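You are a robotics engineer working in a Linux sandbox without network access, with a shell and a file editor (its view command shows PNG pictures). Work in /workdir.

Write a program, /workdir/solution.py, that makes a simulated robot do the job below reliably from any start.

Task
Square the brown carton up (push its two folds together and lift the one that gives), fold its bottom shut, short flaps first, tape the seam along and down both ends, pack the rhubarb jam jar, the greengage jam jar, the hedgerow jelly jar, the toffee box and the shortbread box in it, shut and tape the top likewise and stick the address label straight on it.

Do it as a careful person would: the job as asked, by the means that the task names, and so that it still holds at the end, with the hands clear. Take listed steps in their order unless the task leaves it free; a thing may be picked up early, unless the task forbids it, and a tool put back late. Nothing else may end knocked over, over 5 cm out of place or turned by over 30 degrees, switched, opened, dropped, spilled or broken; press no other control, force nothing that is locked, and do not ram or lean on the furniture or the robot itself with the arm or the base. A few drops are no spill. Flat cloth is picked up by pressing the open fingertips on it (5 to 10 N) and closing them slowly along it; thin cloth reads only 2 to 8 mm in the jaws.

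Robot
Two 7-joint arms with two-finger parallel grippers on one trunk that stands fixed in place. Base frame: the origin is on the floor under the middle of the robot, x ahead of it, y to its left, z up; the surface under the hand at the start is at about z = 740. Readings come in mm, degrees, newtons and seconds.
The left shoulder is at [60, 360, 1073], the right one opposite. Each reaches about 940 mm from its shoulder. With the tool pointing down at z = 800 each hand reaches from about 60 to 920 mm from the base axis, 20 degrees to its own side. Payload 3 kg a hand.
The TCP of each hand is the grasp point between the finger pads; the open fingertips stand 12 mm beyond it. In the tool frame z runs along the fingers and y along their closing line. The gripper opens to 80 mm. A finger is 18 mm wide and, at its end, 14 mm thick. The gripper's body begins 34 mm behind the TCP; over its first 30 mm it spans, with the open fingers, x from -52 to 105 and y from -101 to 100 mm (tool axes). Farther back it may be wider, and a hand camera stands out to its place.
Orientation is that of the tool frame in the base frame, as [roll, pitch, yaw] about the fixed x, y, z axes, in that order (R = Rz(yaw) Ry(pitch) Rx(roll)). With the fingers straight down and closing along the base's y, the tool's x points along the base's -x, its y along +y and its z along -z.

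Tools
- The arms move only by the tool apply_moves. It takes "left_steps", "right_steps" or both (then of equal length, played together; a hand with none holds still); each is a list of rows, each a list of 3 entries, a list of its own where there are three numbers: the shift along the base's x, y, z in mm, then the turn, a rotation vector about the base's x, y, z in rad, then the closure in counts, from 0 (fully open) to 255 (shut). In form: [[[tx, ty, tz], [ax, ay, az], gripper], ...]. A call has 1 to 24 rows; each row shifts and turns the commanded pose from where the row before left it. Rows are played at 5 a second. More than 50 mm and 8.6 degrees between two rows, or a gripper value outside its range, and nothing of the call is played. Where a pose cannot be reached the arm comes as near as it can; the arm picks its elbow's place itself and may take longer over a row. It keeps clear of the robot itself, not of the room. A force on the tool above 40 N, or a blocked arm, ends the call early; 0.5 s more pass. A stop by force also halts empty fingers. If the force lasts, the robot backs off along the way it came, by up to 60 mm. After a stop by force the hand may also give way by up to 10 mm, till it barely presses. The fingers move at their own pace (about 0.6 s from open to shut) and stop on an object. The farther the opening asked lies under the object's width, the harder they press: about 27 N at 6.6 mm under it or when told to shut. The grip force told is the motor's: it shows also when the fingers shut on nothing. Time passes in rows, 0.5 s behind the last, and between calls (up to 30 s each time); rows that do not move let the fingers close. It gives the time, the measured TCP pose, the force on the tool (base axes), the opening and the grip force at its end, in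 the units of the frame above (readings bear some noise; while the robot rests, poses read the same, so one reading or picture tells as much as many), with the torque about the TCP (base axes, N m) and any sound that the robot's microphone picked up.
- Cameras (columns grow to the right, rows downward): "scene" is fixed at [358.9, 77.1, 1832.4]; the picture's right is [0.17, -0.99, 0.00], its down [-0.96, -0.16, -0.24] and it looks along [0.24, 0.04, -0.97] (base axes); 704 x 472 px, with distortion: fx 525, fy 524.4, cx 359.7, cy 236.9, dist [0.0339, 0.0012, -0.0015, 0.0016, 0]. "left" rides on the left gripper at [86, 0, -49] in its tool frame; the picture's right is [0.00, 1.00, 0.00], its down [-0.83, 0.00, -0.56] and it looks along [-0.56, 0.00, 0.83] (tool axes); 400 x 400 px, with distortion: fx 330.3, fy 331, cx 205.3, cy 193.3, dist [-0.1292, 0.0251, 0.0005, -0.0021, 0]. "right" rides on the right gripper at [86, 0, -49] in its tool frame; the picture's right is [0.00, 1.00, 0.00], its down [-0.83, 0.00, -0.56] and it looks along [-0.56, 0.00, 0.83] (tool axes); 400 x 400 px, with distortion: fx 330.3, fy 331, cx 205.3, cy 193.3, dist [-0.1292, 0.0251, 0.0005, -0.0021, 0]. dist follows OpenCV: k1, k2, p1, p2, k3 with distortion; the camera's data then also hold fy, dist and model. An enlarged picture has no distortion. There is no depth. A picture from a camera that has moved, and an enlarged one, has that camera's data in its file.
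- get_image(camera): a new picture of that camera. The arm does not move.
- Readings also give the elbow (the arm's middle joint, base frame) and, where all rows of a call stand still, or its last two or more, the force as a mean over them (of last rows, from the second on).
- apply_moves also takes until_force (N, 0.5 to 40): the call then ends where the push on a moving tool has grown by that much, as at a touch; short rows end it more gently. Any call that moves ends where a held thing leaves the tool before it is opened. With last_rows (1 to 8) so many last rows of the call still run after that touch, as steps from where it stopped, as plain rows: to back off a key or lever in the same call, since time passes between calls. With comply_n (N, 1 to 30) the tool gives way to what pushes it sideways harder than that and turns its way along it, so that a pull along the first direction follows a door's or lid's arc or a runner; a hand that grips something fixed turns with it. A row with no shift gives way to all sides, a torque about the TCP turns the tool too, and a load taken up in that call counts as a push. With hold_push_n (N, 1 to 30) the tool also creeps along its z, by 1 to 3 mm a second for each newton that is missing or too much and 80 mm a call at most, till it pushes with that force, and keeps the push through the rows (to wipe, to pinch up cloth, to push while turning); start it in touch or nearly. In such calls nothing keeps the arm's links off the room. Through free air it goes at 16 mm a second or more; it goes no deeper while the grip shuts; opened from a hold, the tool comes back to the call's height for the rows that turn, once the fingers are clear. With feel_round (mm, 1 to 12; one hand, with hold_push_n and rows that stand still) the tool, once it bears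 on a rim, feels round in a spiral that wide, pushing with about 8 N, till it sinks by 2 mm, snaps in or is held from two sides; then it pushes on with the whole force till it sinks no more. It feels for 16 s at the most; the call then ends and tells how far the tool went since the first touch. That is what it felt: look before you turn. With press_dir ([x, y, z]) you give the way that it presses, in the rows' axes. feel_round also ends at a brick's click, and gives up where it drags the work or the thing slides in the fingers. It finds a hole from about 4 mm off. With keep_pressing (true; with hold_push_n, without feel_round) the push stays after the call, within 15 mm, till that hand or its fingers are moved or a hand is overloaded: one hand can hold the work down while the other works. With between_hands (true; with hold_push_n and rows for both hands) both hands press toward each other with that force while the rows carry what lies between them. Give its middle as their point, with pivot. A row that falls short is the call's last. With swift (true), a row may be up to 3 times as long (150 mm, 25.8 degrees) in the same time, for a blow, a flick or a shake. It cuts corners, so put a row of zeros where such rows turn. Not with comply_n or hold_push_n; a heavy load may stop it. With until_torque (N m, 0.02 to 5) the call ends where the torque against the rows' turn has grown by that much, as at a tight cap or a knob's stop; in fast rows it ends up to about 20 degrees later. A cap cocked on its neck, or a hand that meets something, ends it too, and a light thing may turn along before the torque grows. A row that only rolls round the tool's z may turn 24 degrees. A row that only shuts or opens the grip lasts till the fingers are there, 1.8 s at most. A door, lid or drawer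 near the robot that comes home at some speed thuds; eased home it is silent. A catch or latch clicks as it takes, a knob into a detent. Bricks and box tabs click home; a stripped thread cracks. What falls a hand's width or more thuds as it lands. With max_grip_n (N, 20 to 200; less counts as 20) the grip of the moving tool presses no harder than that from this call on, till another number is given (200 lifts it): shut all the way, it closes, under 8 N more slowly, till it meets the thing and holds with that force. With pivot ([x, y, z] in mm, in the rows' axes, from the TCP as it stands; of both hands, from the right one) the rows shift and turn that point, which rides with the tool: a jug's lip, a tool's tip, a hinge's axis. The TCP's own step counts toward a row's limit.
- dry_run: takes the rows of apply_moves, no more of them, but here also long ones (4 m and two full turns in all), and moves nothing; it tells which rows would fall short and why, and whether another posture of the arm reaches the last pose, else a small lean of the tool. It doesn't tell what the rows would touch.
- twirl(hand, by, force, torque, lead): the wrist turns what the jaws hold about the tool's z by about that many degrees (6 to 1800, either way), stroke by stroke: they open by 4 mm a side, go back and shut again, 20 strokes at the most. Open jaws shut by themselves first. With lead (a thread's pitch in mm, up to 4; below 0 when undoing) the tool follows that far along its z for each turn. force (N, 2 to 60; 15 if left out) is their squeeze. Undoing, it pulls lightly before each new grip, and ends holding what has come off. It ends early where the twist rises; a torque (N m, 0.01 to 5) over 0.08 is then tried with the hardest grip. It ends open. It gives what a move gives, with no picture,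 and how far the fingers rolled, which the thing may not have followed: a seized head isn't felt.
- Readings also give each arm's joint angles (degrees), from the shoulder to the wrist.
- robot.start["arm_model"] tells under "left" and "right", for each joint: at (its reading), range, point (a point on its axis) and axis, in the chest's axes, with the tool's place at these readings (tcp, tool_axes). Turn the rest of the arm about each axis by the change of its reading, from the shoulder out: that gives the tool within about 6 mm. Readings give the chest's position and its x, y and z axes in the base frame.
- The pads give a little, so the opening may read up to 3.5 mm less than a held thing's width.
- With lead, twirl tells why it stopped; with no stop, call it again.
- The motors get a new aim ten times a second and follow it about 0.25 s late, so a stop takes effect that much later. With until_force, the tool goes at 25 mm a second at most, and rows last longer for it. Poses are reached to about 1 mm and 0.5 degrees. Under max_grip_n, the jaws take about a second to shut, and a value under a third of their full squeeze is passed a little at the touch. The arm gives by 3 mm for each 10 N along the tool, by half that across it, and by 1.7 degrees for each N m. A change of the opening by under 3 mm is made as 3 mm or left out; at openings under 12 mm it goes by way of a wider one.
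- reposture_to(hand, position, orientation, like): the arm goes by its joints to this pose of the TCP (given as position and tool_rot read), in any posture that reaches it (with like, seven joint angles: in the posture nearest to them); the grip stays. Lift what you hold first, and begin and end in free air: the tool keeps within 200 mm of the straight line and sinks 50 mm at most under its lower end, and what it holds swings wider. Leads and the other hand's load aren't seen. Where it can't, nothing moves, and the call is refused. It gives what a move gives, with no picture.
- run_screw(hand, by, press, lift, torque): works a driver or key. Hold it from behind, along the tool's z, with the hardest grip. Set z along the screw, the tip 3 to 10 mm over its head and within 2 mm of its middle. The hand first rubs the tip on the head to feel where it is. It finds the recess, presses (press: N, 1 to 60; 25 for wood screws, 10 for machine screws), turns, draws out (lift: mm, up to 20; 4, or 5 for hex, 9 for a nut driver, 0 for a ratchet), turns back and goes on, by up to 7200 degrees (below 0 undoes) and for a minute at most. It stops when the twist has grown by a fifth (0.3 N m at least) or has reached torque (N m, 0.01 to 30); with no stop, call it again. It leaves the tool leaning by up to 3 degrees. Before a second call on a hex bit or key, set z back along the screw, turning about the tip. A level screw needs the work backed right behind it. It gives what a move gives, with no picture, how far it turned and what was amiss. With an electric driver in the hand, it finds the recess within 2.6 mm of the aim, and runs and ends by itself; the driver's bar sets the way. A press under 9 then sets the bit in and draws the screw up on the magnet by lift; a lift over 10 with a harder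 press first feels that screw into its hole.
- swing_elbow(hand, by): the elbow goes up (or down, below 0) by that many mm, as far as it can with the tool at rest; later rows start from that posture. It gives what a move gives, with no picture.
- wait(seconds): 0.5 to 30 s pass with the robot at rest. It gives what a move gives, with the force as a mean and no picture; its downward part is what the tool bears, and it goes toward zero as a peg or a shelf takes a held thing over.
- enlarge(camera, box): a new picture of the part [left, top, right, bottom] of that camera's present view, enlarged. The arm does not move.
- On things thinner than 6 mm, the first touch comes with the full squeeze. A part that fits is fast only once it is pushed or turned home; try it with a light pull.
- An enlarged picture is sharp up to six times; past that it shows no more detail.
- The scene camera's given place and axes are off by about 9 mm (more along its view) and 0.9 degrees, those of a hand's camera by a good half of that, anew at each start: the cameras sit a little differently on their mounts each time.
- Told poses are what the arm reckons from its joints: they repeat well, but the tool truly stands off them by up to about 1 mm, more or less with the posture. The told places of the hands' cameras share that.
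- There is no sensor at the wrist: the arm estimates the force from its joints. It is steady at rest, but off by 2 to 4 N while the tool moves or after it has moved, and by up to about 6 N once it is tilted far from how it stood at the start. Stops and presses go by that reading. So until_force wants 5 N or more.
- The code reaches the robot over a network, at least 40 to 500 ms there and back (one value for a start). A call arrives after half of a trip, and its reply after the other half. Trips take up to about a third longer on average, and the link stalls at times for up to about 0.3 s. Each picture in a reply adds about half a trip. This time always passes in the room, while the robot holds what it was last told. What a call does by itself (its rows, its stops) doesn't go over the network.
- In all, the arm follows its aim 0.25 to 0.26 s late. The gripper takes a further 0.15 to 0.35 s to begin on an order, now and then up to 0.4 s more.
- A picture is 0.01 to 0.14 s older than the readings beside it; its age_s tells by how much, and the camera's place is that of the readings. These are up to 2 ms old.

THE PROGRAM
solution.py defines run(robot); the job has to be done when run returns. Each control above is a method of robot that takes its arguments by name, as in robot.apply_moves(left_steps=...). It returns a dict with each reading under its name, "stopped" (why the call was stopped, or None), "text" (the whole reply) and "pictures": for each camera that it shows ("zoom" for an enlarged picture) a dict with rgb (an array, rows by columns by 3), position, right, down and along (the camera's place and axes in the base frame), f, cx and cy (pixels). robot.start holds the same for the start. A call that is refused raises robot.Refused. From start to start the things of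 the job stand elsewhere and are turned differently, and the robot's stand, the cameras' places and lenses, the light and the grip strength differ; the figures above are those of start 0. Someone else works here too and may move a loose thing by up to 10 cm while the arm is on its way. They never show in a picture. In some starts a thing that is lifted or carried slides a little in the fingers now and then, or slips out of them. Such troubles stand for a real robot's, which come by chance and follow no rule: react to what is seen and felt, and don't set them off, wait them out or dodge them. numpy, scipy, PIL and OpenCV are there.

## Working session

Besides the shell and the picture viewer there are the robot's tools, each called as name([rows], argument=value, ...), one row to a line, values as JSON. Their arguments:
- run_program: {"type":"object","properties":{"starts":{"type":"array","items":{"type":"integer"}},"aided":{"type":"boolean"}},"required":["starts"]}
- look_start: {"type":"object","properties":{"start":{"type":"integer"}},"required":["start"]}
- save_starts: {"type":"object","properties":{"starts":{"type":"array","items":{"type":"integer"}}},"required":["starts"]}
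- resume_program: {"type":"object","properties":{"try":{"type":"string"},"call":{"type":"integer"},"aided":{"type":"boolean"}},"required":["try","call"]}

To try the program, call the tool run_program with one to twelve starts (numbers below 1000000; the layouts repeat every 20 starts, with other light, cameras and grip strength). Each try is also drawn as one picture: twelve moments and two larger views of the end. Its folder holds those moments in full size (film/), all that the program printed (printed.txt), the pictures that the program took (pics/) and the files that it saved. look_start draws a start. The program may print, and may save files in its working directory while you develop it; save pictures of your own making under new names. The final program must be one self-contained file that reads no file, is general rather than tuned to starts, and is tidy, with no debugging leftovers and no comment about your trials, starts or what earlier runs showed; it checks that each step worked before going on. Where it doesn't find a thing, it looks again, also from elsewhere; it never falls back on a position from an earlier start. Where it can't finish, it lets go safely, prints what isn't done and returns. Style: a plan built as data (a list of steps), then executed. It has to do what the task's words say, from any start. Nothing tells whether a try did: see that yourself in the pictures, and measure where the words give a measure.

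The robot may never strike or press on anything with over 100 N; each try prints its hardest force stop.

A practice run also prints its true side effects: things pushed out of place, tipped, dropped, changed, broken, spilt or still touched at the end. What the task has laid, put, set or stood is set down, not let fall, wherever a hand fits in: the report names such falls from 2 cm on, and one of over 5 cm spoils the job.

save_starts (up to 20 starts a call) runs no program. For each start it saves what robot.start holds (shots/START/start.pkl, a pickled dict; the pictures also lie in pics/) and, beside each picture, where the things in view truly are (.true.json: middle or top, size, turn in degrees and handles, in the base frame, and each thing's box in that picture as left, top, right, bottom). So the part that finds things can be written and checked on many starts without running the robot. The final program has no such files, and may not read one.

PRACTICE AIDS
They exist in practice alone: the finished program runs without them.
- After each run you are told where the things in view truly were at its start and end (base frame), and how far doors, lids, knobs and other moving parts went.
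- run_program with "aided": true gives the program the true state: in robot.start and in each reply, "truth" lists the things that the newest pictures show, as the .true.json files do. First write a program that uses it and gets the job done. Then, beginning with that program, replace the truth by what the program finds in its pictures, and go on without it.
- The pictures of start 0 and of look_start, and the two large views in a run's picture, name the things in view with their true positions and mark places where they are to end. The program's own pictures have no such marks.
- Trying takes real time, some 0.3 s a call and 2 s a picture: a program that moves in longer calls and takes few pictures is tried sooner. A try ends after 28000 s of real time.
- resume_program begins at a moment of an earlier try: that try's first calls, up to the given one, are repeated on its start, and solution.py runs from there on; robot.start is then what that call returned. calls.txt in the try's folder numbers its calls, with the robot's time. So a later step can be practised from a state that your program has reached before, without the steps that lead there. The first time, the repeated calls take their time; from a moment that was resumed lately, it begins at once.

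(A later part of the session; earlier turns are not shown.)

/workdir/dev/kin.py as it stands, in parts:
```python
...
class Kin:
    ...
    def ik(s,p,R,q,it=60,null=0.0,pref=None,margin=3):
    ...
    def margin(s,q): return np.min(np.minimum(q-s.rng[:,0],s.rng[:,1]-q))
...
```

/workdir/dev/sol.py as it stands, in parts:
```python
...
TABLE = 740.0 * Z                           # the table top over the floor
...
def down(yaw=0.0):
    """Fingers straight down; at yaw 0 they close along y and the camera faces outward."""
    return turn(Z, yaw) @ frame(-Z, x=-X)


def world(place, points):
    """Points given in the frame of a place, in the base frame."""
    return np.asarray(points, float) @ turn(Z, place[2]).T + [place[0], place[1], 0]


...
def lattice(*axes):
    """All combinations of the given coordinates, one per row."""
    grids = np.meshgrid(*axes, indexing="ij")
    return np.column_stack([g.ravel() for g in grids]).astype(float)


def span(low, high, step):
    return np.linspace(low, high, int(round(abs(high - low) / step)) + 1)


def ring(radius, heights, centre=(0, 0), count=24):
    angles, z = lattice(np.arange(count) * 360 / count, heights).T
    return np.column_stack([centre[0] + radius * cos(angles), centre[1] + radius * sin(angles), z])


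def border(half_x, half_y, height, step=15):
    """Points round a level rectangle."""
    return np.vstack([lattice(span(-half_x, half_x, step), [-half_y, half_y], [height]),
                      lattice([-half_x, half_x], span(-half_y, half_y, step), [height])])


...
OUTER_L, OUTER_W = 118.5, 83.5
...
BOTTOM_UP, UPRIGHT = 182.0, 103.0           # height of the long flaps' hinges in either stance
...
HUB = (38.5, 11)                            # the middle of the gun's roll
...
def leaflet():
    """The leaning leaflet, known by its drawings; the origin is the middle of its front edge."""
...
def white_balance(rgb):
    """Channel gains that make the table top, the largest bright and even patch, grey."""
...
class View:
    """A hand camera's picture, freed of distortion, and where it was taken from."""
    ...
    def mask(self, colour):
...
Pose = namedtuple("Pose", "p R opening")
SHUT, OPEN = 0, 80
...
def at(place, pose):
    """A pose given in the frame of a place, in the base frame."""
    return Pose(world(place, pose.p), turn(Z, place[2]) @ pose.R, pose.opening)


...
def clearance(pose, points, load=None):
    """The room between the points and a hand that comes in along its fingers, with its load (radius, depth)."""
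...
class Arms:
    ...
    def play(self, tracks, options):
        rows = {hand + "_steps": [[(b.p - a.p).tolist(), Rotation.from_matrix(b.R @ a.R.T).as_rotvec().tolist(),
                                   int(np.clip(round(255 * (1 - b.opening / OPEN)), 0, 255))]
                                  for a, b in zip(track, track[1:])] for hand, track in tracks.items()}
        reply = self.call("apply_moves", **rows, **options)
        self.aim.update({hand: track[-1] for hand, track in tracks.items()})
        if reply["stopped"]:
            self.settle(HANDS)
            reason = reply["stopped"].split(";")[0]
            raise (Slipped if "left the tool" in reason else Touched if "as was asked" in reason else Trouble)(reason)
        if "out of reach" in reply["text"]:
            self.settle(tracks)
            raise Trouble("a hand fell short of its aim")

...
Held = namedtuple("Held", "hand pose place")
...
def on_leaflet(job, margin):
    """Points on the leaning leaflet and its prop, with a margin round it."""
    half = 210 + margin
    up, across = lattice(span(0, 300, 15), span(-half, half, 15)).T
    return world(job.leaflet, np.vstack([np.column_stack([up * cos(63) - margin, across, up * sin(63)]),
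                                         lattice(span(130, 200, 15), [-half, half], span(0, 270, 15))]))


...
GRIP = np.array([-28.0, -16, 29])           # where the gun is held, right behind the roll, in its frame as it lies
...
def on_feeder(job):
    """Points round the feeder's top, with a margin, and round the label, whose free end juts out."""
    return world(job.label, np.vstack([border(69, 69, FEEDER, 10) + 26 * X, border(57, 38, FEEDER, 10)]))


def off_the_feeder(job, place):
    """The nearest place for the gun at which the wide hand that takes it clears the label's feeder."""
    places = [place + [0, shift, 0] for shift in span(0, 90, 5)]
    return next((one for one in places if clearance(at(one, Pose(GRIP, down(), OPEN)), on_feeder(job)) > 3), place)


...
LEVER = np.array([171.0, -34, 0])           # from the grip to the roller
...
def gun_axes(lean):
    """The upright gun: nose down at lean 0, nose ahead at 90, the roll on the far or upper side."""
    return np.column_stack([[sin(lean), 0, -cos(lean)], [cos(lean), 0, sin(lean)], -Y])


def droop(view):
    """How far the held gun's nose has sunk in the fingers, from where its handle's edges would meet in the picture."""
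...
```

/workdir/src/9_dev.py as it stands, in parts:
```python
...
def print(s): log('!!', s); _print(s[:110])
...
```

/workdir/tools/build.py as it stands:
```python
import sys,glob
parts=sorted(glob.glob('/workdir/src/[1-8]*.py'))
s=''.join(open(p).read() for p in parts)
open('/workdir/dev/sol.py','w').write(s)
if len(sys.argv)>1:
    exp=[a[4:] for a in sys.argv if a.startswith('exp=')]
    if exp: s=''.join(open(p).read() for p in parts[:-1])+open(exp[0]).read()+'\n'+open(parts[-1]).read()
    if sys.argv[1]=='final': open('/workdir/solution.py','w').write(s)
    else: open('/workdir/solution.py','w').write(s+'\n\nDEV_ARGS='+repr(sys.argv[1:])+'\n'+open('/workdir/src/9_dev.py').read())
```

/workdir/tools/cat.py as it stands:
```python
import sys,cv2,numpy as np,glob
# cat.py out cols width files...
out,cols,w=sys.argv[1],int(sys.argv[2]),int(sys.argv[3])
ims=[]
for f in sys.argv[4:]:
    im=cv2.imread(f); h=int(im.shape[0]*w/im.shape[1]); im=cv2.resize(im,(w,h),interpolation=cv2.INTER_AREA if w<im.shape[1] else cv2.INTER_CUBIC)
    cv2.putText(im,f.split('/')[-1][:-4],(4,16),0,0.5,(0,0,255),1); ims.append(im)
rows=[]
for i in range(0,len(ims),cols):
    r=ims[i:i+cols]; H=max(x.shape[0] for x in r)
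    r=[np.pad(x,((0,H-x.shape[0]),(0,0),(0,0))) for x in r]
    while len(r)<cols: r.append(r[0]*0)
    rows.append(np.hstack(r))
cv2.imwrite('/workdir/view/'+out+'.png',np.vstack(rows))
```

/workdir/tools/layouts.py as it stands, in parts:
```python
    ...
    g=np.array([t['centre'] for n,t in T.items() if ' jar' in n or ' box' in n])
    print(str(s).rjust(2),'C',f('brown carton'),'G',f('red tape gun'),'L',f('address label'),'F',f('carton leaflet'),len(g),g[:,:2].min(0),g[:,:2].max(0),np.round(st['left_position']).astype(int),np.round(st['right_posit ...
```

resume_program(try="089_start102", call=163, aided=true)

```text
start 102: the program ran to its end; ended at 621 s after 79 calls; force stops 0; side effects: none; picture: runs/091_start102/film.png
truly, at the start (base frame, mm): brown carton middle [595.0, -5.0, 742.0], turned -90.0 degrees; rhubarb jam jar middle [456.0, 200.0, 771.0], turned -66.0 degrees; brown carton inside top [550.0, -5.0, 823.0], turned -90.0 degrees; greengage jam jar middle [794.0, 251.0, 771.0], turned 114.0 degrees; hedgerow jelly jar middle [548.0, 253.0, 771.0], turned -152.0 degrees; toffee box middle [800.0, 90.0, 770.0], turned 20.0 degrees; shortbread box middle [628.0, 288.0, 767.0], turned 106.0 degrees; address label middle [685.0, -520.0, 815.0], turned -90.0 degrees; brown carton back wall middle [595.0, -165.0, 751.0], turned to 178.0 degrees (shut 90.0, open 0.0); brown carton back bottom flap middle [504.0, -165.0, 751.0], turned to 0.0 degrees (shut 90.0, open 0.0); brown carton back top flap middle [686.0, -165.0, 751.0], turned to 0.0 degrees (shut 90.0, open 0.0); brown carton front bottom flap middle [504.0, -5.0, 742.0], turned to 0.0 degrees (shut 90.0, open 0.0); brown carton left wall middle [595.0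, 30.0, 748.0], turned to 2.0 degrees (shut 90.0, open 0.0); brown carton left bottom flap middle [508.0, 30.0, 748.0], turned to 0.0 degrees (shut 90.0, open 0.0); brown carton front top flap middle [686.0, -5.0, 742.0], turned to 0.0 degrees (shut 90.0, open 0.0); brown carton left top flap middle [682.0, 30.0, 748.0], turned to 0.0 degrees (shut 90.0, open 0.0)
truly, at the end (base frame, mm): brown carton middle [544.0, 159.0, 871.0], turned 180.0 degrees; rhubarb jam jar middle [435.0, 345.0, 771.0], turned -66.0 degrees; brown carton inside top [543.0, 77.0, 916.0], turned 180.0 degrees; greengage jam jar middle [794.0, 251.0, 771.0], turned 114.0 degrees; hedgerow jelly jar middle [532.0, 356.0, 771.0], turned -152.0 degrees; toffee box middle [785.0, 106.0, 770.0], turned 20.0 degrees; shortbread box middle [647.0, 343.0, 767.0], turned 106.0 degrees; address label middle [685.0, -520.0, 815.0], turned -90.0 degrees; brown carton front bottom flap middle [543.0, 118.0, 922.0], turned to 90.3 degrees (shut 90.0, open 0.0); brown carton right bottom flap middle [465.0, 77.0, 918.0], turned to 90.0 degrees (shut 90.0, open 0.0); red tape gun middle [621.0, -358.0, 769.0], turned 5.0 degrees; brown carton right wall middle [424.0, 78.0, 871.0], turned to 88.7 degrees (shut 90.0, open 0.0); brown carton left bottom flap middle [617.0, 78.0, 918.0], turned to 90.0 degrees (shut 90.0, open 0.0); brown carton back bottom flap middle [539.0, 36.0, 922.0], turned to 90.3 degrees (shut 90.0, open 0.0); label feeder middle [711.0, -520.0, 777.0], turned -90.0 degrees
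truly, parts that move: brown carton back wall turns from 90 (shut) to 0 (open) degrees: 178 at the start, 91.3 to 178 on the way, 91.3 at the end; brown carton back bottom flap turns from 90 (shut) to 0 (open) degrees: 0 at the start, 0 to 90.3 on the way, 90.3 at the end; brown carton back top flap turns from 90 (shut) to 0 (open) degrees: 0 at the start, 0 to 0.7 on the way, 0.6 at the end; brown carton front bottom flap turns from 90 (shut) to 0 (open) degrees: 0 at the start, 0 to 90.3 on the way, 90.3 at the end; brown carton left wall turns from 90 (shut) to 0 (open) degrees: 2 at the start, 2 to 88.7 on the way, 88.7 at the end; brown carton left bottom flap turns from 90 (shut) to 0 (open) degrees: 0 at the start, 0 to 90.2 on the way, 90 at the end; brown carton front top flap turns from 90 (shut) to 0 (open) degrees: 0 at the start, 0 to 0 on the way, 0 at the end; brown carton left top flap turns from 90 (shut) to 0 (open) degrees: 0 at the start, 0 to 0 on the way, 0 at the end
tape the bottom: the roller does not meet the carton where it should
Not done: tape the bottom; put the tape gun back; check the bottom tape; turn the carton upright; spread the t
```

```bash
cd /workdir; grep -E "  X|!!|droop" runs/091*/log.txt | cut -c1-200
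```

```text
   droop 0.3
  X down 4 F [-4.3 -1.8 -3.5] My 0.92 w 23.8 lag [2.9 1.9 2.3] gun [-33.   14.3  -1.4] ang 76.1 foot 102.0 cx 424.0 heard: rip
  X (50, 7) F [ 0.3 -2.3 -5.1] My 0.69 w 23.8 lag [1.1 1.1 1.4] gun [-32.2  14.4  -0.7] ang 54.5 foot 103.0 cx 424.0 
  X (45, 7) F [ 0.9 -2.7 -3.5] My 0.49 w 23.8 lag [1.1 1.2 1.6] gun [-32.6  14.5  -1.3] ang 50.1 foot 103.0 cx 424.0 
  X (42, 7) F [-1.2 -0.9 -3.2] My 0.83 w 23.8 lag [1.4 1.4 1.4] gun [-32.5  14.5  -1. ] ang 46.7 foot 103.0 cx 424.0 
  X (39, 7) F [-6.2 -2.7 -1. ] My 0.95 w 23.8 lag [3.2 0.3 0.7] gun [-32.2  14.3  -0.9] ang 43.3 foot 105.0 cx 424.0 
  X (36, 7) F [-9.1 -2.6  2.9] My 0.86 w 24.0 lag [ 4.3 -0.2 -0.3] gun [-32.6  13.5  -1.3] ang 39.0 foot 105.0 cx 424.0 
  X (33, 7) F [-7.7 -1.9  4.4] My 0.99 w 24.8 lag [ 3.8 -0.3 -1.2] gun [-32.5  12.4  -1.2] ang 33.9 foot 106.0 cx 424.0 
  X (30, 7) F [-9.1 -1.7  5.5] My 0.94 w 25.0 lag [ 4.5 -0.7 -2.1] gun [-33.   11.2  -1.4] ang 29.0 foot 108.0 cx 424.0 
  X off F [ 2.  -0.4 -4.4] My 0.54 w 25.0 lag [1.5 0.8 1.6] gun [-32.3  11.1  -1.6] ang 29.8 foot 102.0 cx 424.0 
  X back F [ 0.3 -4.1 -4.6] My 0.50 w 25.0 lag [1. 1. 1.] gun [-33.   11.1  -1.2] ang 74.2 foot 127.0 cx 424.0 
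!! tape the bottom: the roller does not meet the carton where it should
!! Not done: tape the bottom; put the tape gun back; check the bottom tape; turn the carton upright; spread the top flaps; pack the rhubarb jam jar; check the rhubarb jam jar; pack the greengage jam j
```

```bash
cd /workdir; cat src/30_vision.py | sed -n 1,140p; cat runs/088_start106/pics/263_right.json | head -40 | tr -d ' \n'; awk 'NR>=195 && NR<=262' runs/088_start106/calls.txt | tr '\n' ';' | sed 's/apply_moves/am/g'
```

```text
# ------------------------------------------------------------------ vision

# Ranges of log(red / green) and log(green / blue) after white balance, and the mix of the
# channels that drops at the thing's outline.
COLOURS = {"card": ((0.10, 0.29), (0.09, 0.44), (1, 0, -1)),
           "brown": ((0.10, 0.50), (0.09, 0.80), None),
           "ink": ((0.07, 0.80), (0.07, 1.00), (1, 0, -1)),
           "gold": ((0.00, 0.19), (0.30, 0.72), (0.4, 0.6, -1)),
           "yellow": ((0.08, 0.30), (0.66, 1.60), (0.4, 0.6, -1)),
           "blue": ((-0.70, -0.14), (-0.80, -0.26), (-1, 0, 1)),
           "red": ((0.33, 1.60), (-0.20, 0.20), (1, -1.8, 0.8)),
           "tape": ((0.32, 0.75), (0.48, 1.40), None),
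           "dark": ((-0.18, 0.01), (-0.22, -0.04), None),
           "white": ((-0.07, 0.07), (-0.09, 0.10), (0.3, 0.4, 0.3))}
CANVAS, MIDDLE = 440, 220.0


def white_balance(rgb):
    """Channel gains that make the table top, the largest bright and even patch, grey."""
    image = cv2.GaussianBlur(rgb.astype(np.float32), (0, 0), 1.5)
    level, kernel = image.min(2), np.ones((9, 9))
    even = cv2.morphologyEx(level, cv2.MORPH_GRADIENT, kernel) < 0.1 * level
    bright = even & (level > np.percentile(level, 70))
    unclipped = bright & (image.max(2) < 245)
    grey = np.median(image[unclipped if unclipped.sum() > 2000 else bright], axis=0)
    return grey.mean() / grey


class View:
    """A hand camera's picture, freed of distortion, and where it was taken from."""

    def __init__(self, hand, picture, tool, opening, gains, mount_error):
        self.hand, self.focal, self.mount_error = hand, picture["f"], mount_error
        self.origin = picture["position"] - TABLE
        self.axes = np.column_stack([picture["right"], picture["down"], picture["along"]])
        lens = np.array([[picture["f"], 0, picture["cx"]], [0, picture["fy"], picture["cy"]], [0, 0, 1]])
        ideal = np.array([[self.focal, 0, MIDDLE], [0, self.focal, MIDDLE], [0, 0, 1]])
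        u, v = cv2.initUndistortRectifyMap(lens, np.array(picture["dist"], float), None, ideal,
                                           (CANVAS, CANVAS), cv2.CV_32FC1)
        raw = cv2.remap(picture["rgb"].astype(np.float32), u, v, cv2.INTER_LINEAR, borderMode=cv2.BORDER_REPLICATE)
        self.glare = raw.max(2) > 247
        self.image = cv2.GaussianBlur(raw * np.float32(gains), (0, 0), 0.6)
        self.level = self.image.mean(2) / np.percentile(self.image.mean(2), 85)
        rows, columns = picture["rgb"].shape[:2]
        self.clear = np.float32((u > 1) & (v > 1) & (u < columns - 2) & (v < rows - 2))
        self.clear[[0, -1]] = self.clear[:, [0, -1]] = 0
        for side in (1, -1):
            finger = np.vstack([lattice([-13, 13], [opening / 2 - 3, opening / 2 + 19], [15]),
                                lattice([-15, 15], [opening / 2 - 3, opening / 2 + 31], [-22, -34])])
            corners = self.project(finger * [1, side, 1] @ tool[1].T + tool[0])
            cv2.fillConvexPoly(self.clear, cv2.convexHull(np.int32(corners)), 0)
        self.masks = {}

    def project(self, points, error=None):
        error = self.mount_error[self.hand] if error is None else error
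        seen = ((points - self.origin) @ self.axes - error[:3]) @ Rotation.from_rotvec(error[3:], True).as_matrix()
        return MIDDLE + self.focal * seen[..., :2] / np.maximum(seen[..., 2:], 1)

    def mask(self, colour):
        if colour not in self.masks:
            logs = np.log(cv2.GaussianBlur(self.image, (0, 0), 0.6) + 4)
            (a0, a1), (b0, b1), _ = COLOURS[colour]
            a, b = logs[..., 0] - logs[..., 1], logs[..., 1] - logs[..., 2]
            mask = (a > a0) & (a < a1) & (b > b0) & (b < b1)
            if colour == "gold":
                mask |= self.gleam(mask | (self.glare & (b > 0.1)))
            if colour == "white":
                mask = mask & (self.level > 0.5) | self.glare
            if colour == "dark":
                mask &= self.level < 0.62
            self.masks[colour] = np.float32(mask)
        return self.masks[colour]

    def gleam(self, gold):
        """Glare on the lids: small overexposed patches that are mostly ringed with gold."""
        count, labels = cv2.connectedComponents(np.uint8(self.glare))
        rims = cv2.dilate(np.float32(labels), np.ones((5, 5))).astype(int) * ~self.glare
        ringed = np.bincount(rims[gold], minlength=count) > 0.4 * np.bincount(rims.ravel(), minlength=count)
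        ringed[0] = False
        return cv2.morphologyEx(np.uint8(ringed[labels] | gold), cv2.MORPH_CLOSE, np.ones((3, 3))) > 0


def pick(image, pixels):
    """Values of an image at the nearest pixels; those outside read as its edge."""
    index = np.clip(np.rint(pixels).astype(int), 0, CANVAS - 1)
    return image[index[..., 1], index[..., 0]]


def share(views, colour, points):
    """The part of the points (last axis but one) that shows the colour; too few in sight count against it."""
    hits = seen = 0
    for view in views:
        pixels = view.project(points)
        clear = pick(view.clear, pixels)
        hits, seen = hits + clear * pick(view.mask(colour), pixels), seen + clear
    return (hits / np.maximum(seen, 1)).sum(-1) / np.maximum((seen > 0).sum(-1), 0.7 * points.shape[-2])


def search(views, shape, spots, yaws=None):
    """The place, out of these spots and yaws, where the shape matches best, and its score."""
    best = (-np.inf, None)
    shifts = np.column_stack([spots, np.zeros(len(spots))])[:, None]
    for yaw in shape.yaws if yaws is None else yaws:
        on = share(views, shape.colour, world((0, 0, yaw), shape.on) + shifts)
        likely = np.argsort(-on)[:200]
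        score = on[likely] - 0.6 * share(views, shape.colour, world((0, 0, yaw), shape.off) + shifts[likely])
        if score.max(initial=-np.inf) > best[0]:
            best = (score.max(), np.append(spots[likely[score.argmax()]], yaw))
    return best[1], best[0]


def around(centre, reach, step):
    return lattice(span(-reach, reach, step), span(-reach, reach, step)) + np.asarray(centre)[:2]


def silhouette(view, solids, error=None):
    cover = np.zeros((CANVAS, CANVAS), np.uint8)
    for solid in solids:
        pixels = np.clip(view.project(solid, error), -3000, 3000)
        cv2.fillConvexPoly(cover, cv2.convexHull(np.int32(np.rint(pixels * 16))), 1, shift=4)
    return cover


def card_coverage(views, solids):
    """The pixels of card that the solids cover, less those that are no card, not even in deep shadow."""
    return sum((silhouette(view, solids) * view.clear
                * (view.mask("card") - (1 - view.mask("brown")) * (view.level > 0.25))).sum() for view in views)


def outline(view, solids, lowest, error):
    """Points on the outline of the solids, as mixes of two corners, with outward image normals."""
    corners, first, found = np.vstack(solids), 0, []
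    for solid in solids:
        own = np.clip(view.project(solid, error), -3000, 3000)
        hull = cv2.convexHull(np.float32(own), returnPoints=False).ravel()
        for i, j in zip(hull, np.roll(hull, 1)):
            edge = own[j] - own[i]
            length = np.linalg.norm(edge)
            if min(solid[i, 2], solid[j, 2]) >= solid[:, 2].min() + lowest and length > 1:
                normal = np.array([edge[1], -edge[0]]) / length
{"position":[704.4,58.6,1127.1],"right":[0.9984,-0.0226,0.0522],"down":[0.0304,-0.564,-0.8252],"along":[0.0481,0.8254,-0.5624],"f":330.3,"cx":205.3,"cy":193.3,"fy":331.0,"dist":[-0.1292,0.0251,0.0005,-0.0021,0],"model":"radial","age_s":0.047}195 469.5 s wait;196 471.9 s am;197 473.2 s am;198 477.2 s am;199 480.7 s am;200 482.1 s am;201 483.0 s am;202 485.2 s reposture_to;203 486.1 s am;204 486.4 s get_image;205 489.3 s reposture_to;206 490.3 s am;207 490.6 s get_image;208 495.9 s am;209 496.1 s get_image;210 498.0 s am;211 499.9 s am;212 501.9 s am;213 503.3 s am;214 504.4 s am;215 507.6 s am;216 509.0 s am;217 511.6 s am;218 513.1 s am;219 514.5 s am;220 520.2 s am;221 525.4 s am;222 525.6 s get_image;223 527.3 s am;224 528.7 s am;225 530.0 s am;226 531.4 s am;227 534.8 s am;228 536.3 s am;229 540.3 s am;230 541.2 s am;231 544.6 s reposture_to;232 546.8 s am;233 547.7 s am;234 548.7 s reposture_to;235 550.2 s am;236 551.1 s am;237 552.9 s am;238 553.9 s am;239 555.9 s reposture_to;240 556.9 s am;241 557.1 s get_image;242 559.2 s reposture_to;243 560.2 s am;244 560.4 s get_image;245 566.3 s am;246 566.5 s get_image;247 568.7 s am;248 568.9 s get_image;249 574.1 s am;250 574.4 s get_image;251 575.9 s am;252 578.5 s am;253 580.4 s am;254 581.5 s am;255 582.9 s am;256 589.2 s am;257 594.3 s am;258 594.6 s get_image;259 597.0 s am;260 598.4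 s am;261 599.8 s am;262 601.2 s am;
```

```bash
cd /workdir; rm -f view/out.png; P=runs/088_start106/pics; python3 tools/cat.py out 4 330 $P/249_right.png $P/263_right.png $P/292_right.png $P/301_right.png $P/329_right.png $P/338_right.png $P/283_right.png $P/320_right.png
```

```text
(no output)
```

View /workdir/view/out.png

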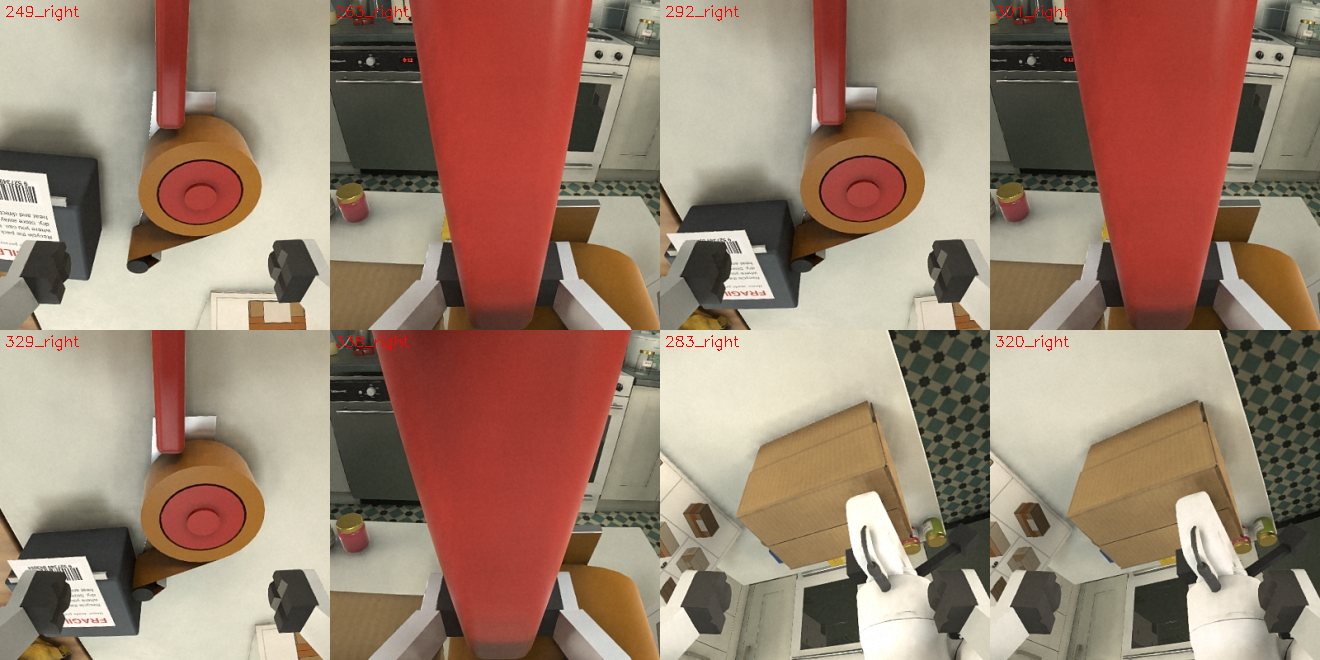

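```bash
cd /workdir; python3 tools/build.py; cat > /tmp/dr.py <<'E'
import sys, json, glob
sys.path.insert(0,'/workdir/dev')
from sol import *
def load(f):
    j=json.load(open(f[:-4]+'.json')); pic={k:(np.array(v) if isinstance(v,list) else v) for k,v in j.items()}
    pic['rgb']=cv2.imread(f)[:,:,::-1].copy(); return pic
for S in range(100,108):
    fs=sorted(glob.glob(f'/workdir/runs/088_start{S}/pics/*right.png'))
    g=white_balance(load(fs[1])['rgb']); o=[]
    for f in fs:
        p=load(f)
        if p['along'][1]>0.7 and p['right'][0]>0.95:
            v=View('right',p,(np.zeros(3),np.eye(3)),80,g,{'right':np.zeros(6)})
            if v.mask('red').mean()>0.2: o.append((f[-13:-10], round(droop(v),1)))
    print(S,o)
E
python3 /tmp/dr.py; for f in runs/07[4-9]*/log.txt runs/08[0-9]*/log.txt; do d=$(grep -E "^   droop" $f | awk '{print $2}' | tr '\n' ' '); [ -n "$d" ] && echo "$(dirname $f | cut -c6-) $(grep -m1 -oE 'w2[0-9]g[0-9]+' $f) $d"; done
```

```text
100 [('222', np.float64(0.2)), ('435', np.float64(0.7))]
101 []
102 [('229', np.float64(0.6)), ('303', np.float64(0.4)), ('384', np.float64(0.4)), ('456', np.float64(0.6)), ('530', np.float64(0.4)), ('609', np.float64(0.7))]
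103 [('244', np.float64(1.2)), ('318', np.float64(0.7)), ('392', np.float64(1.1)), ('600', np.float64(1.8))]
104 [('213', np.float64(1.4)), ('432', np.float64(1.2))]
105 [('257', np.float64(0.6)), ('510', np.float64(0.9))]
106 [('263', np.float64(4.3)), ('301', np.float64(5.4)), ('338', np.float64(11.5))]
107 [('237', np.float64(0.9)), ('504', np.float64(1.4))]
074_start50 w22g23 0.1 
075_start43 w22g40 1.0 1.7 
075_start52 w22g28 0.4 1.3 
075_start55 w22g31 1.6 1.8 
075_start56 w22g26 1.3 1.7 
075_start58 w22g27 1.0 1.1 
075_start65 w22g22 1.3 1.5 
075_start68 w22g27 -0.8 -0.6 0.0 
075_start79 w22g32 1.1 0.9 
076_start68 w22g27 -0.7 
077_start68 w22g27 -0.6 
078_start60 w22g29 1.2 1.5 
078_start62 w22g34 0.4 
078_start63 w22g23 -0.2 0.9 
078_start64 w22g35 1.0 1.3 
078_start70 w22g38 0.9 1.2 
078_start73 w22g20 0.6 1.0 
078_start77 w22g26 0.9 
078_start78 w22g44 1.1 1.1 
081_start60 w22g29 1.4 
082_start81 w22g23 1.3 2.0 
082_start82 w22g40 0.5 0.6 
082_start83 w22g27 0.5 1.3 
082_start84 w22g42 0.9 -34.1 
082_start93 w22g26 0.1 0.7 
082_start97 w22g34 1.1 1.5 
082_start98 w22g22 0.1 1.6 
089_start101 w22g29 0.7 
089_start102 w22g21 0.5 0.6 
089_start103 w22g22 0.9 1.1 
```

```bash
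cd /workdir; cat > /tmp/swing.py <<'E'
import sys, json, glob, types
sys.path.insert(0,'/workdir/dev')
from sol import *
import kin
np.set_printoptions(precision=0,suppress=True,linewidth=200)
hull=np.vstack([ring(12.5,[2,56],(143,-50),12), ring(55,[4,55],HUB,24), lattice([-152,-21],[-26.5,-5.5],[12,46]), lattice([-45,60],[-30,10],[0]), lattice([134],[-24],[2,56]), lattice(span(60,140,20),[-35,-55],[0,30])])
def swing_up(job, lean, lift, side, rise):
    start, nose = job.held.pose, down().T @ LEVER
    way = Rotation.from_matrix(gun_axes(lean) @ down() @ start.R.T).as_rotvec()
    axes = [Rotation.from_rotvec(way * part).as_matrix() @ start.R for part in span(0, 1, 1 / 8)]
    return [Pose(start.p + (start.R - R) @ nose + [0, side*i/8, lift+rise*i/8], R, SHUT) for i, R in enumerate(axes)]
LEAN,LIFT,SIDEW,RISE=map(float,sys.argv[1:5])
for S in range(20):
    T={}
    for f in glob.glob(f'/workdir/shots/{S}/pics/*.true.json')+glob.glob(f'/workdir/shots/{S+20}/pics/*.true.json'):
        t=json.load(open(f)); t=t if isinstance(t,list) else t.get('things',t)
        T.update({x['name']:x for x in t})
    if 'carton leaflet' not in T or 'red tape gun' not in T or 'address label' not in T: print(S,'missing'); continue
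    g,l,lf=T['red tape gun'],T['address label'],T['carton leaflet']
    job=types.SimpleNamespace(label=np.array([*l['centre'][:2],l['yaw']+90]))
    lp=np.array([*lf['centre'][:2],lf['yaw']+90]); job.leaflet=np.array([*world(lp,-105*X)[:2],lp[2]])
    job.gun=off_the_feeder(job,np.array([*g['centre'][:2],g['yaw']]))
    job.held=Held('right',at(job.gun,Pose(GRIP,down(),OPEN)),job.gun)
    y=g['centre'][1]+424; xc=max(np.clip(job.leaflet[0]-245,500,540), l['centre'][0]-285+114); yc=max(min(y+25,110),g['centre'][1]+300)
    path=[job.held.pose]+swing_up(job,LEAN,LIFT,SIDEW,RISE)
    top=UPRIGHT+2
    def rp(x,yy,z,lean): return Pose(np.array([xc+x,yc+yy,z])-gun_axes(lean)@LEVER,gun_axes(lean)@down(),SHUT)
    path+=[rp(OUTER_L+30,-150,top-47,3), rp(OUTER_L+25,0,top-47,3)]
    dense=[path[0]]
    for a,b in zip(path,path[1:]):
        rv=Rotation.from_matrix(b.R@a.R.T).as_rotvec(); n=int(np.ceil(max(np.linalg.norm(b.p-a.p)/15,np.degrees(np.linalg.norm(rv))/4)))
        dense+=[Pose(a.p+(b.p-a.p)*k,Rotation.from_rotvec(rv*k).as_matrix()@a.R,22) for k in np.arange(1,n+1)/n]
    K=kin.K['right']; q,_=K.ik(dense[0].p+TABLE,dense[0].R,[0,20,0,135,0,25,0]); qs=[q]; errs=[]
    feed=np.vstack([on_feeder(job)*[1,1,h] for h in (1,.6,.3)]); leaf=on_leaflet(job,0)
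    cart=world((xc,yc,0),np.vstack([border(OUTER_L,OUTER_W,h) for h in (20,60,100,140,184)]))
    hc=[];gc=[];lo=[];lc=[];cc=[];hl=[]
    for p in dense[1:]:
        q,e=K.ik(p.p+TABLE,p.R,q); qs.append(q); errs.append(e)
        pts=(hull-GRIP)@down()@p.R.T+p.p
        hc.append(clearance(p,on_feeder(job))); gc.append(cKDTree(feed).query(pts)[0].min()); lo.append(pts[:,2].min())
        lc.append(cKDTree(leaf).query(pts)[0].min()); cc.append(cKDTree(cart).query(pts)[0].min()); hl.append(clearance(p,leaf))
    qs=np.array(qs)
    print(S,job.gun,'hand-feeder %.0f gun-feeder %.0f low %.0f..%.0f leaf %.0f hand-leaf %.0f cart %.0f err %.1f dq %.0f'%(min(hc[3:]),min(gc),min(lo[2:]),max(lo),min(lc),min(hl),min(cc[:-12]),max(errs),np.abs(np.diff(qs,axis=0)).max()), 'q6min %.0f'%qs[:,5].min(), qs[-1], 'margin %.0f'%min(K.margin(q) for q in qs))
E
grep -n -A8 "def on_leaflet" src/55_goods.py; python3 /tmp/swing.py 30 30 80 10
```

```text
31:def on_leaflet(job, margin):
32-    """Points on the leaning leaflet and its prop, with a margin round it."""
33-    half = 210 + margin
34-    up, across = lattice(span(0, 300, 15), span(-half, half, 15)).T
35-    return world(job.leaflet, np.vstack([np.column_stack([up * cos(63) - margin, across, up * sin(63)]),
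36-                                         lattice(span(130, 200, 15), [-half, half], span(0, 270, 15))]))
37-
38-
39-def obstacles(job, goods, packing=False, margin=15, sag=0):
0 missing
1 [ 544. -176.   17.] hand-feeder 20 gun-feeder 92 low 30..56 leaf 51 hand-leaf 45 cart 50 err 0.0 dq 5 q6min 17 [ 1. 55. 35. 82. 85. 55. 42.] margin 35
2 missing
3 missing
4 [ 572. -259.    3.] hand-feeder 18 gun-feeder 37 low 30..56 leaf 31 hand-leaf 34 cart 55 err 0.0 dq 4 q6min 17 [ 2. 53. 32. 82. 87. 57. 42.] margin 36
5 [ 526. -284.   -2.] hand-feeder 19 gun-feeder 66 low 30..56 leaf 57 hand-leaf 50 cart 54 err 0.0 dq 5 q6min 12 [ 5. 51. 28. 84. 91. 59. 41.] margin 26
6 missing
7 [ 575. -231.    0.] hand-feeder 18 gun-feeder 69 low 30..56 leaf 48 hand-leaf 49 cart 56 err 0.0 dq 4 q6min 18 [ 1. 52. 33. 85. 88. 56. 40.] margin 37
8 [ 566. -272.    6.] hand-feeder 18 gun-feeder 82 low 30..56 leaf 46 hand-leaf 36 cart 56 err 0.0 dq 4 q6min 16 [ 2. 53. 32. 83. 88. 57. 41.] margin 35
9 [ 593. -257.  -13.] hand-feeder 36 gun-feeder 75 low 30..57 leaf 56 hand-leaf 50 cart 56 err 0.0 dq 4 q6min 19 [ 3. 53. 31. 82. 88. 57. 42.] margin 40
10 missing
11 missing
12 [ 544. -312.    0.] hand-feeder 19 gun-feeder 34 low 30..56 leaf 56 hand-leaf 50 cart 56 err 0.0 dq 5 q6min 13 [ 3. 49. 30. 89. 92. 58. 38.] margin 29
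13 [ 537. -332.    1.] hand-feeder 20 gun-feeder 73 low 30..56 leaf 44 hand-leaf 42 cart 56 err 0.0 dq 5 q6min 13 [ 3. 48. 30. 91. 93. 58. 37.] margin 28
14 missing
15 [ 582. -200.    2.] hand-feeder 19 gun-feeder 44 low 30..56 leaf 77 hand-leaf 64 cart 55 err 0.0 dq 4 q6min 19 [ 1. 55. 34. 80. 85. 56. 43.] margin 40
16 missing
17 [ 578. -132.    5.] hand-feeder 21 gun-feeder 78 low 30..56 leaf 25 hand-leaf 47 cart 55 err 0.0 dq 4 q6min 21 [ 2. 56. 38. 82. 85. 51. 41.] margin 43
18 [ 599. -229.    6.] hand-feeder 18 gun-feeder 78 low 30..56 leaf 45 hand-leaf 46 cart 57 err 0.0 dq 4 q6min 20 [ 1. 55. 34. 80. 84. 55. 43.] margin 42
19 [ 512. -208.   -6.] hand-feeder 60 gun-feeder 20 low 30..56 leaf 31 hand-leaf 34 cart 53 err 0.0 dq 6 q6min 12 [ 4. 48. 29. 90. 94. 59. 37.] margin 27
```

```bash
cd /workdir; cat src/55_goods.py
```

```text
# ------------------------------------------------------------------ the goods

GRIP_DEPTH = 7                              # how far under its top a good is taken
FLOOR = 7                                   # the carton's floor over the table
SPREAD_FLAPS = (-28, -28, -84, -84)

# Styles of grasp: the hand's tilt and, on a box, its skew to the sides, the end toward which it is taken and its roll.
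STRAIGHT = [(0, 0, 0, 0)]
TILTED = lattice((0, 15, -15, 25, -25), [0], [0], [0])
AWKWARD = lattice((0, 15, -15, 25, -25, 35, -35), (0, 15, -15, 30, -30), (0, 1, -1), [0])
ROLLED = lattice((0, 15, -15, 25, -25), [0], (0, 1, -1), (20, -20))


def rim(good):
    return ring(good.half, [good.height]) if good.tint else border(good.half, good.width / 2, good.height, 8)


def on_table(job, but=None):
    return [good for good in GOODS if good.name in job.goods and good is not but]


def later(good):
    """The goods that are packed after this one."""
    return GOODS[GOODS.index(good) + 1:]


def slot_place(job, good):
    return np.array([*world(job.carton, [*good.slot, 0])[:2], job.carton[2]])


def on_leaflet(job, margin):
    """Points on the leaning leaflet and its prop, with a margin round it."""
    half = 210 + margin
    up, across = lattice(span(0, 300, 15), span(-half, half, 15)).T
    return world(job.leaflet, np.vstack([np.column_stack([up * cos(63) - margin, across, up * sin(63)]),
                                         lattice(span(130, 200, 15), [-half, half], span(0, 270, 15))]))


def obstacles(job, goods, packing=False, margin=15, sag=0):
    """Points on the leaflet, on those of the goods that are on the table and, for packing, on the open carton.

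    margin is kept round the leaflet; sag is the angle by which a finger may press the long flaps down.
    """
    points = [on_leaflet(job, margin)]
    points += [world(job.goods[good.name], rim(good)) for good in goods if good.name in job.goods]
    if packing or job.packing:
        x, reach, side = lattice(span(-120, 120, 15), span(0, FLAP, 20), (1, -1)).T
        flaps = np.column_stack([x, side * (85 + reach * cos(sag)), 112 - reach * sin(sag)])
        parts = [flaps, border(120, 85, 50), border(120, 85, 112), lattice([-158, 158], span(-82, 82, 15), [175])]
        points.append(world(job.carton if job.packing else job.taping_spot, np.vstack(parts)))
    return np.vstack(points)


def holding(good, place, yaw, tilt=0, skew=0, end=0, roll=0):
    """The pose of the hand round a good at a place."""
    off_middle = end * (good.half - 12) if end else good.offset
    return Pose(world(place, Z * (good.height - GRIP_DEPTH)) + off_middle * down(yaw)[:, 0],
                down(yaw + skew) @ turn(Y, tilt) @ turn(X, roll), good.width + 18 + 0.7 * abs(skew + roll))


def grasps(good, place, points, styles=TILTED, room=3):
    """All reachable grasps of a good at a place that keep this room to the points."""
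    yaws = span(-180, 75, 15) if good.tint else place[2] + np.array([0, 180])
    poses = [holding(good, place, yaw, *style) for yaw in yaws for style in styles
             if not (good.tint and any(style[1:]))]
    return [pose for pose in poses if reachable("left", pose, room) and reachable("left", backed(pose, 105), room)
            and clearance(pose, points) > room]


def choose_grasp(job, good, liked=-45):
    """A grasp that is as straight as may be, roomy and near the liked yaw, or None."""
    for styles, *leeway in ((TILTED, 15), (TILTED, 5), (TILTED, -5), (AWKWARD, 5), (AWKWARD, -5), (AWKWARD, -20),
                            (ROLLED, 5, 58)):
        points = obstacles(job, on_table(job, good), False, *leeway)
        poses = grasps(good, job.goods[good.name], points, styles)
        if poses:
            return max(poses, key=lambda grasp: min(clearance(grasp, points), 12) - 400 * grasp.R[2, 2] - grasp.opening
                       - abs(heading("left", grasp) - liked) / 200)
    return None


def carry(job, goal, points, load=None):
    """Take the left hand to the goal at the lowest height that leaves room all the way."""
    for height in span(80 if load else 140, 380, 15):
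        way = job.arms.route("left", goal, height)[:3]
        poses = [Pose(a.p + (b.p - a.p) * k, (a if k < 0.5 else b).R, OPEN)
                 for a, b in zip(way, way[1:]) for k in span(0, 1, 1 / 16)]
        if min(clearance(pose, points, load) for pose in poses) > 14:
            break
    job.arms.travel(height, left=goal)


def sight(job, good):
    """Find a good near its last place, but not where another one stands or is packed; returns the picture."""
    taken = np.array([[job.goods.get(other.name, slot_place(job, other))] for other in GOODS if other is not good])
    job.goods[good.name], view = pinpoint(job, "left", good.name, good.shape, job.goods[good.name],
                                          lambda spots: spots[(apart(spots, taken) > 38).all(0)])
    return view


def review_goods(job):
    """Find all goods on the table again, since one may have fallen or been moved."""
    for good in on_table(job):
        sight(job, good)


def inspect(job, good, liked=-45):
    """Hover over a good till it is seen under the hand; returns the grasp and the picture."""
    for _ in range(4):
        last, grasp = job.goods[good.name], choose_grasp(job, good, liked)
        require(grasp, f"there is no room to take the {good.name}")
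        carry(job, backed(grasp, 105), obstacles(job, GOODS))
        view = sight(job, good)
        if near(job.goods[good.name], last, 15, 15):
            return choose_grasp(job, good, heading("left", grasp)) or grasp, view
    raise Trouble(f"the {good.name} does not stay in its place")


def jam_tint(view, place):
    """The colour of a jar's side just under its lid, as log(red / green) and log(green / blue)."""
    x, y = view.origin[:2] - place[:2]
    angles, z = lattice(np.degrees(np.arctan2(y, x)) + span(-40, 40, 10), [40, 44, 48]).T
    pixels = view.project(world([*place[:2], 0], np.column_stack([25 * cos(angles), 25 * sin(angles), z])))
    logs = np.log(pick(view.image, pixels) + 4)
    return np.median(logs[:, :2] - logs[:, 1:], axis=0)


def name_goods(job, attempt):
    """Look at each good from close by and tell the jars apart by their jam."""
    job.arms.reposture("right", aside("right"))
    if attempt:
        review_goods(job)
    views = {good.name: inspect(job, good)[1] for good in GOODS}
    jars = [good for good in GOODS if good.tint]
    seen = [(job.goods[good.name], jam_tint(views[good.name], job.goods[good.name])) for good in jars]
    best = min(itertools.permutations(seen),
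               key=lambda order: sum(np.sum((tint - good.tint) ** 2) for good, (_, tint) in zip(jars, order)))
    job.goods.update({good.name: place for good, (place, _) in zip(jars, best)})


def take(job, good, grasp):
    """Close the left hand on a good."""
    arms = job.arms
    carry(job, backed(grasp, 45), obstacles(job, GOODS))
    try:
        arms.drive("left", [grasp], until_force=12)
        opening = arms.grip("left", SHUT)
        require(good.width - 8 < opening < grasp.opening - 12, f"the {good.name} is not between the fingers")
    except Trouble:
        arms.drive("left", [opened(arms.aim["left"], grasp.opening), backed(grasp, 105)], step=15)
        raise
    job.held = Held("left", grasp, job.goods[good.name])


def bring(job, good, goal):
    """Carry the held good to the goal."""
    load = np.hypot(good.half + apart(job.held.pose.p, job.held.place), good.width / 2), good.height - GRIP_DEPTH
    carry(job, goal, obstacles(job, on_table(job, good)), load)
    if job.arms.measured("left").opening < good.width - 8:
        raise Slipped(f"the {good.name} has slipped out")


def in_the_way(job, points, margin=0):
    """Whether any of the points (last axis but one) lies where the carton or a hand is yet to pass low."""
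    zones = [(job.taping_spot, 190, 150), (job.taping_spot, 125, 215)]
    if not job.packing:
        zones += [(job.taping_spot, 80, 245), (job.squaring_spot, 165, 215),
                  (job.squaring_spot, 112, 318), (job.squaring_spot, 30, 355)]
        zones += [(job.carton + (job.squaring_spot - job.carton) * k, TUBE + 10, 205) for k in span(0, 1, 0.2)]
    busy = False
    for place, half, left in zones:
        seen = local(place, points)
        busy |= (np.abs(seen[..., 0]) < half + margin) & (seen[..., 1] < left + margin)
    return busy.any(-1)


def handy(job, good):
    """Whether a good can be taken straight from above when its turn comes."""
    return bool(grasps(good, job.goods[good.name], obstacles(job, later(good), packing=True), STRAIGHT))


def must_move(job, good):
    return not handy(job, good) or not job.packing and in_the_way(job, world(job.goods[good.name], rim(good)))


def parking_place(job, good, grasp):
    """The nearest free place that leaves every good a grasp for its turn, and the pose to set this one down."""
    here, others = job.goods[good.name], on_table(job, good)
    staying = [other for other in others if not must_move(job, other)]
    needs = [grasps(other, job.goods[other.name], obstacles(job, staying))
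             or grasps(other, job.goods[other.name], obstacles(job, staying, margin=-5), AWKWARD)
             for other in others if other not in staying]
    needs += [grasps(other, job.goods[other.name],
                     obstacles(job, [one for one in later(other) if one is not good], packing=True), STRAIGHT)
              for other in staying if good in later(other)]
    now, then = obstacles(job, others), obstacles(job, later(good), packing=True)
    spots = lattice(span(job.front + 20, 880, 6), span(job.left_edge - 620, job.left_edge - 20, 6), [0])
    neighbours, places = cKDTree(now[:, :2]), []
    across = grasp.R[:, 0]
    unrolled = Pose(grasp.p - here * [1, 1, 0], frame(across[2] * across - Z, x=across), grasp.opening)
    for yaw in [here[2]] if good.tint else [here[2], 0, 90]:
        rims = spots[:, None] + world((0, 0, yaw), rim(good))
        free = ((rims[..., 0] > job.front).all(1) & (rims[..., 1] < job.left_edge).all(1)
                & ~in_the_way(job, rims, 5) & (neighbours.query(rims[..., :2])[0].min(1) > 14))
        places += [spot + [0, 0, yaw] for spot in spots[free]]
    for place in sorted(places, key=lambda place: apart(place, here)):
        if (all(any(clearance(pose, world(place, rim(good))) > 8 for pose in need) for need in needs if need)
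                and grasps(good, place, then, STRAIGHT, 8)):
            for twist in (0, 45, -45, 90, -90, 135, -135, 180) if good.tint else place[2] - here[2] + span(0, 180, 180):
                goal = at((*place[:2], twist), unrolled)
                if reachable("left", goal) and reachable("left", raised(goal, 150)) and clearance(goal, now) > 6:
                    return place, opened(goal, SHUT)
    raise Trouble(f"there is no free place for the {good.name}")


def set_aside(job, good, grasp, perch=0):
    """Move a good that stands this high over the table to a parking place."""
    arms = job.arms
    place, goal = parking_place(job, good, moved(grasp, -perch * Z))
    take(job, good, grasp)
    bring(job, good, moved(goal, 20 * Z))
    arms.set_down("left", moved(goal, Z / 2))
    job.goods[good.name], job.held = place, None
    arms.grip("left", grasp.opening)
    arms.drive("left", [backed(arms.aim["left"], 60)], step=20)
    inspect(job, good, heading("left", goal))


def make_room(job, attempt, goods=GOODS):
    """Set goods aside till none of these stands where the carton and the hands will go, or is hard to take."""
    if attempt:
        review_goods(job)
    for _ in range(3 * len(GOODS)):
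        waiting = np.array([job.goods[good.name] for good in goods if must_move(job, good)])
        if not len(waiting):
            return
        distance = {good.name: apart(waiting, job.goods[good.name]).min() for good in on_table(job)}
        free = [good for good in on_table(job) if distance[good.name] < 160 and choose_grasp(job, good)]
        require(free, "there is no room to take the goods")
        good = min(free, key=lambda good: (distance[good.name], -job.goods[good.name][1]))
        set_aside(job, good, inspect(job, good)[0])
    raise Trouble("the goods do not stay out of the way")


def take_off_carton(job, good):
    """If a good has fallen on the left flap or on the packed goods, set it back on the table."""
    views, spots = [], around(beside(job.carton, 60), 120, 5)
    for pose in vantages("left", world(job.carton, [0, 70, 140]), 20, 330):
        job.arms.travel(300, left=pose)
        views.append(job.arms.look("left"))
    guess, score, perch = max(((*search(views, perched(good.shape, perch), spots), perch)
                               for perch in span(60, 110, 10)), key=lambda found: found[1])
    if score > 0.7:
        spread = [10, 10, 0.01 if good.tint else 8, 10]
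        *place, perch = fit(views, perched(good.shape, perch), [*guess, perch], spread)[0]
        job.goods[good.name] = np.array(place)
        poses = grasps(good._replace(height=good.height + perch), place, obstacles(job, on_table(job, good)))
        require(poses, f"there is no room to take the {good.name}")
        set_aside(job, good, min(poses, key=lambda pose: pose.R[2, 2] + abs(heading("left", pose) + 45) / 1e4), perch)


def pack(job, attempt, good):
    """Set a good down in its slot, with the hand's camera toward the middle of the carton."""
    arms = job.arms
    if attempt and apart(job.goods[good.name], job.carton) < 260:
        take_off_carton(job, good)
    make_room(job, attempt, [good])
    if attempt:
        locate_carton(job, standing_carton(UPRIGHT, SPREAD_FLAPS), hands=["left"])
    yaw = job.carton[2] - (180 if good.slot[0] < 0 else 0)
    grasp = inspect(job, good, yaw)[0]
    require(handy(job, good), f"the {good.name} stands where it is hard to take")
    take(job, good, grasp)
    goal = opened(holding(good, slot_place(job, good), yaw), SHUT)
    bring(job, good, raised(goal, 200))
    with contextlib.suppress(Slipped):
        arms.drive("left", [raised(goal, 135)], step=20)
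        arms.drive("left", [raised(goal, 72)], until_force=15)
    del job.goods[good.name]
    job.held = None
    arms.grip("left", good.width + 5)
    arms.drive("left", [raised(arms.aim["left"], 245)], step=20)
    arms.grip("left", OPEN)


def check_packed(job, attempt, good):
    """The good's top has to show in its slot."""
    slot = slot_place(job, good)
    if attempt:
        job.arms.travel(245, left=camera_pose(world(slot, 60 * Z), -60 * attempt, 10, 300))
    score = search([job.arms.look("left")], perched(good.shape, FLOOR), around(slot, 15 + 6 * attempt, 3), [slot[2]])[1]
    require(score > 0.3, f"the {good.name} is not in its slot")
```

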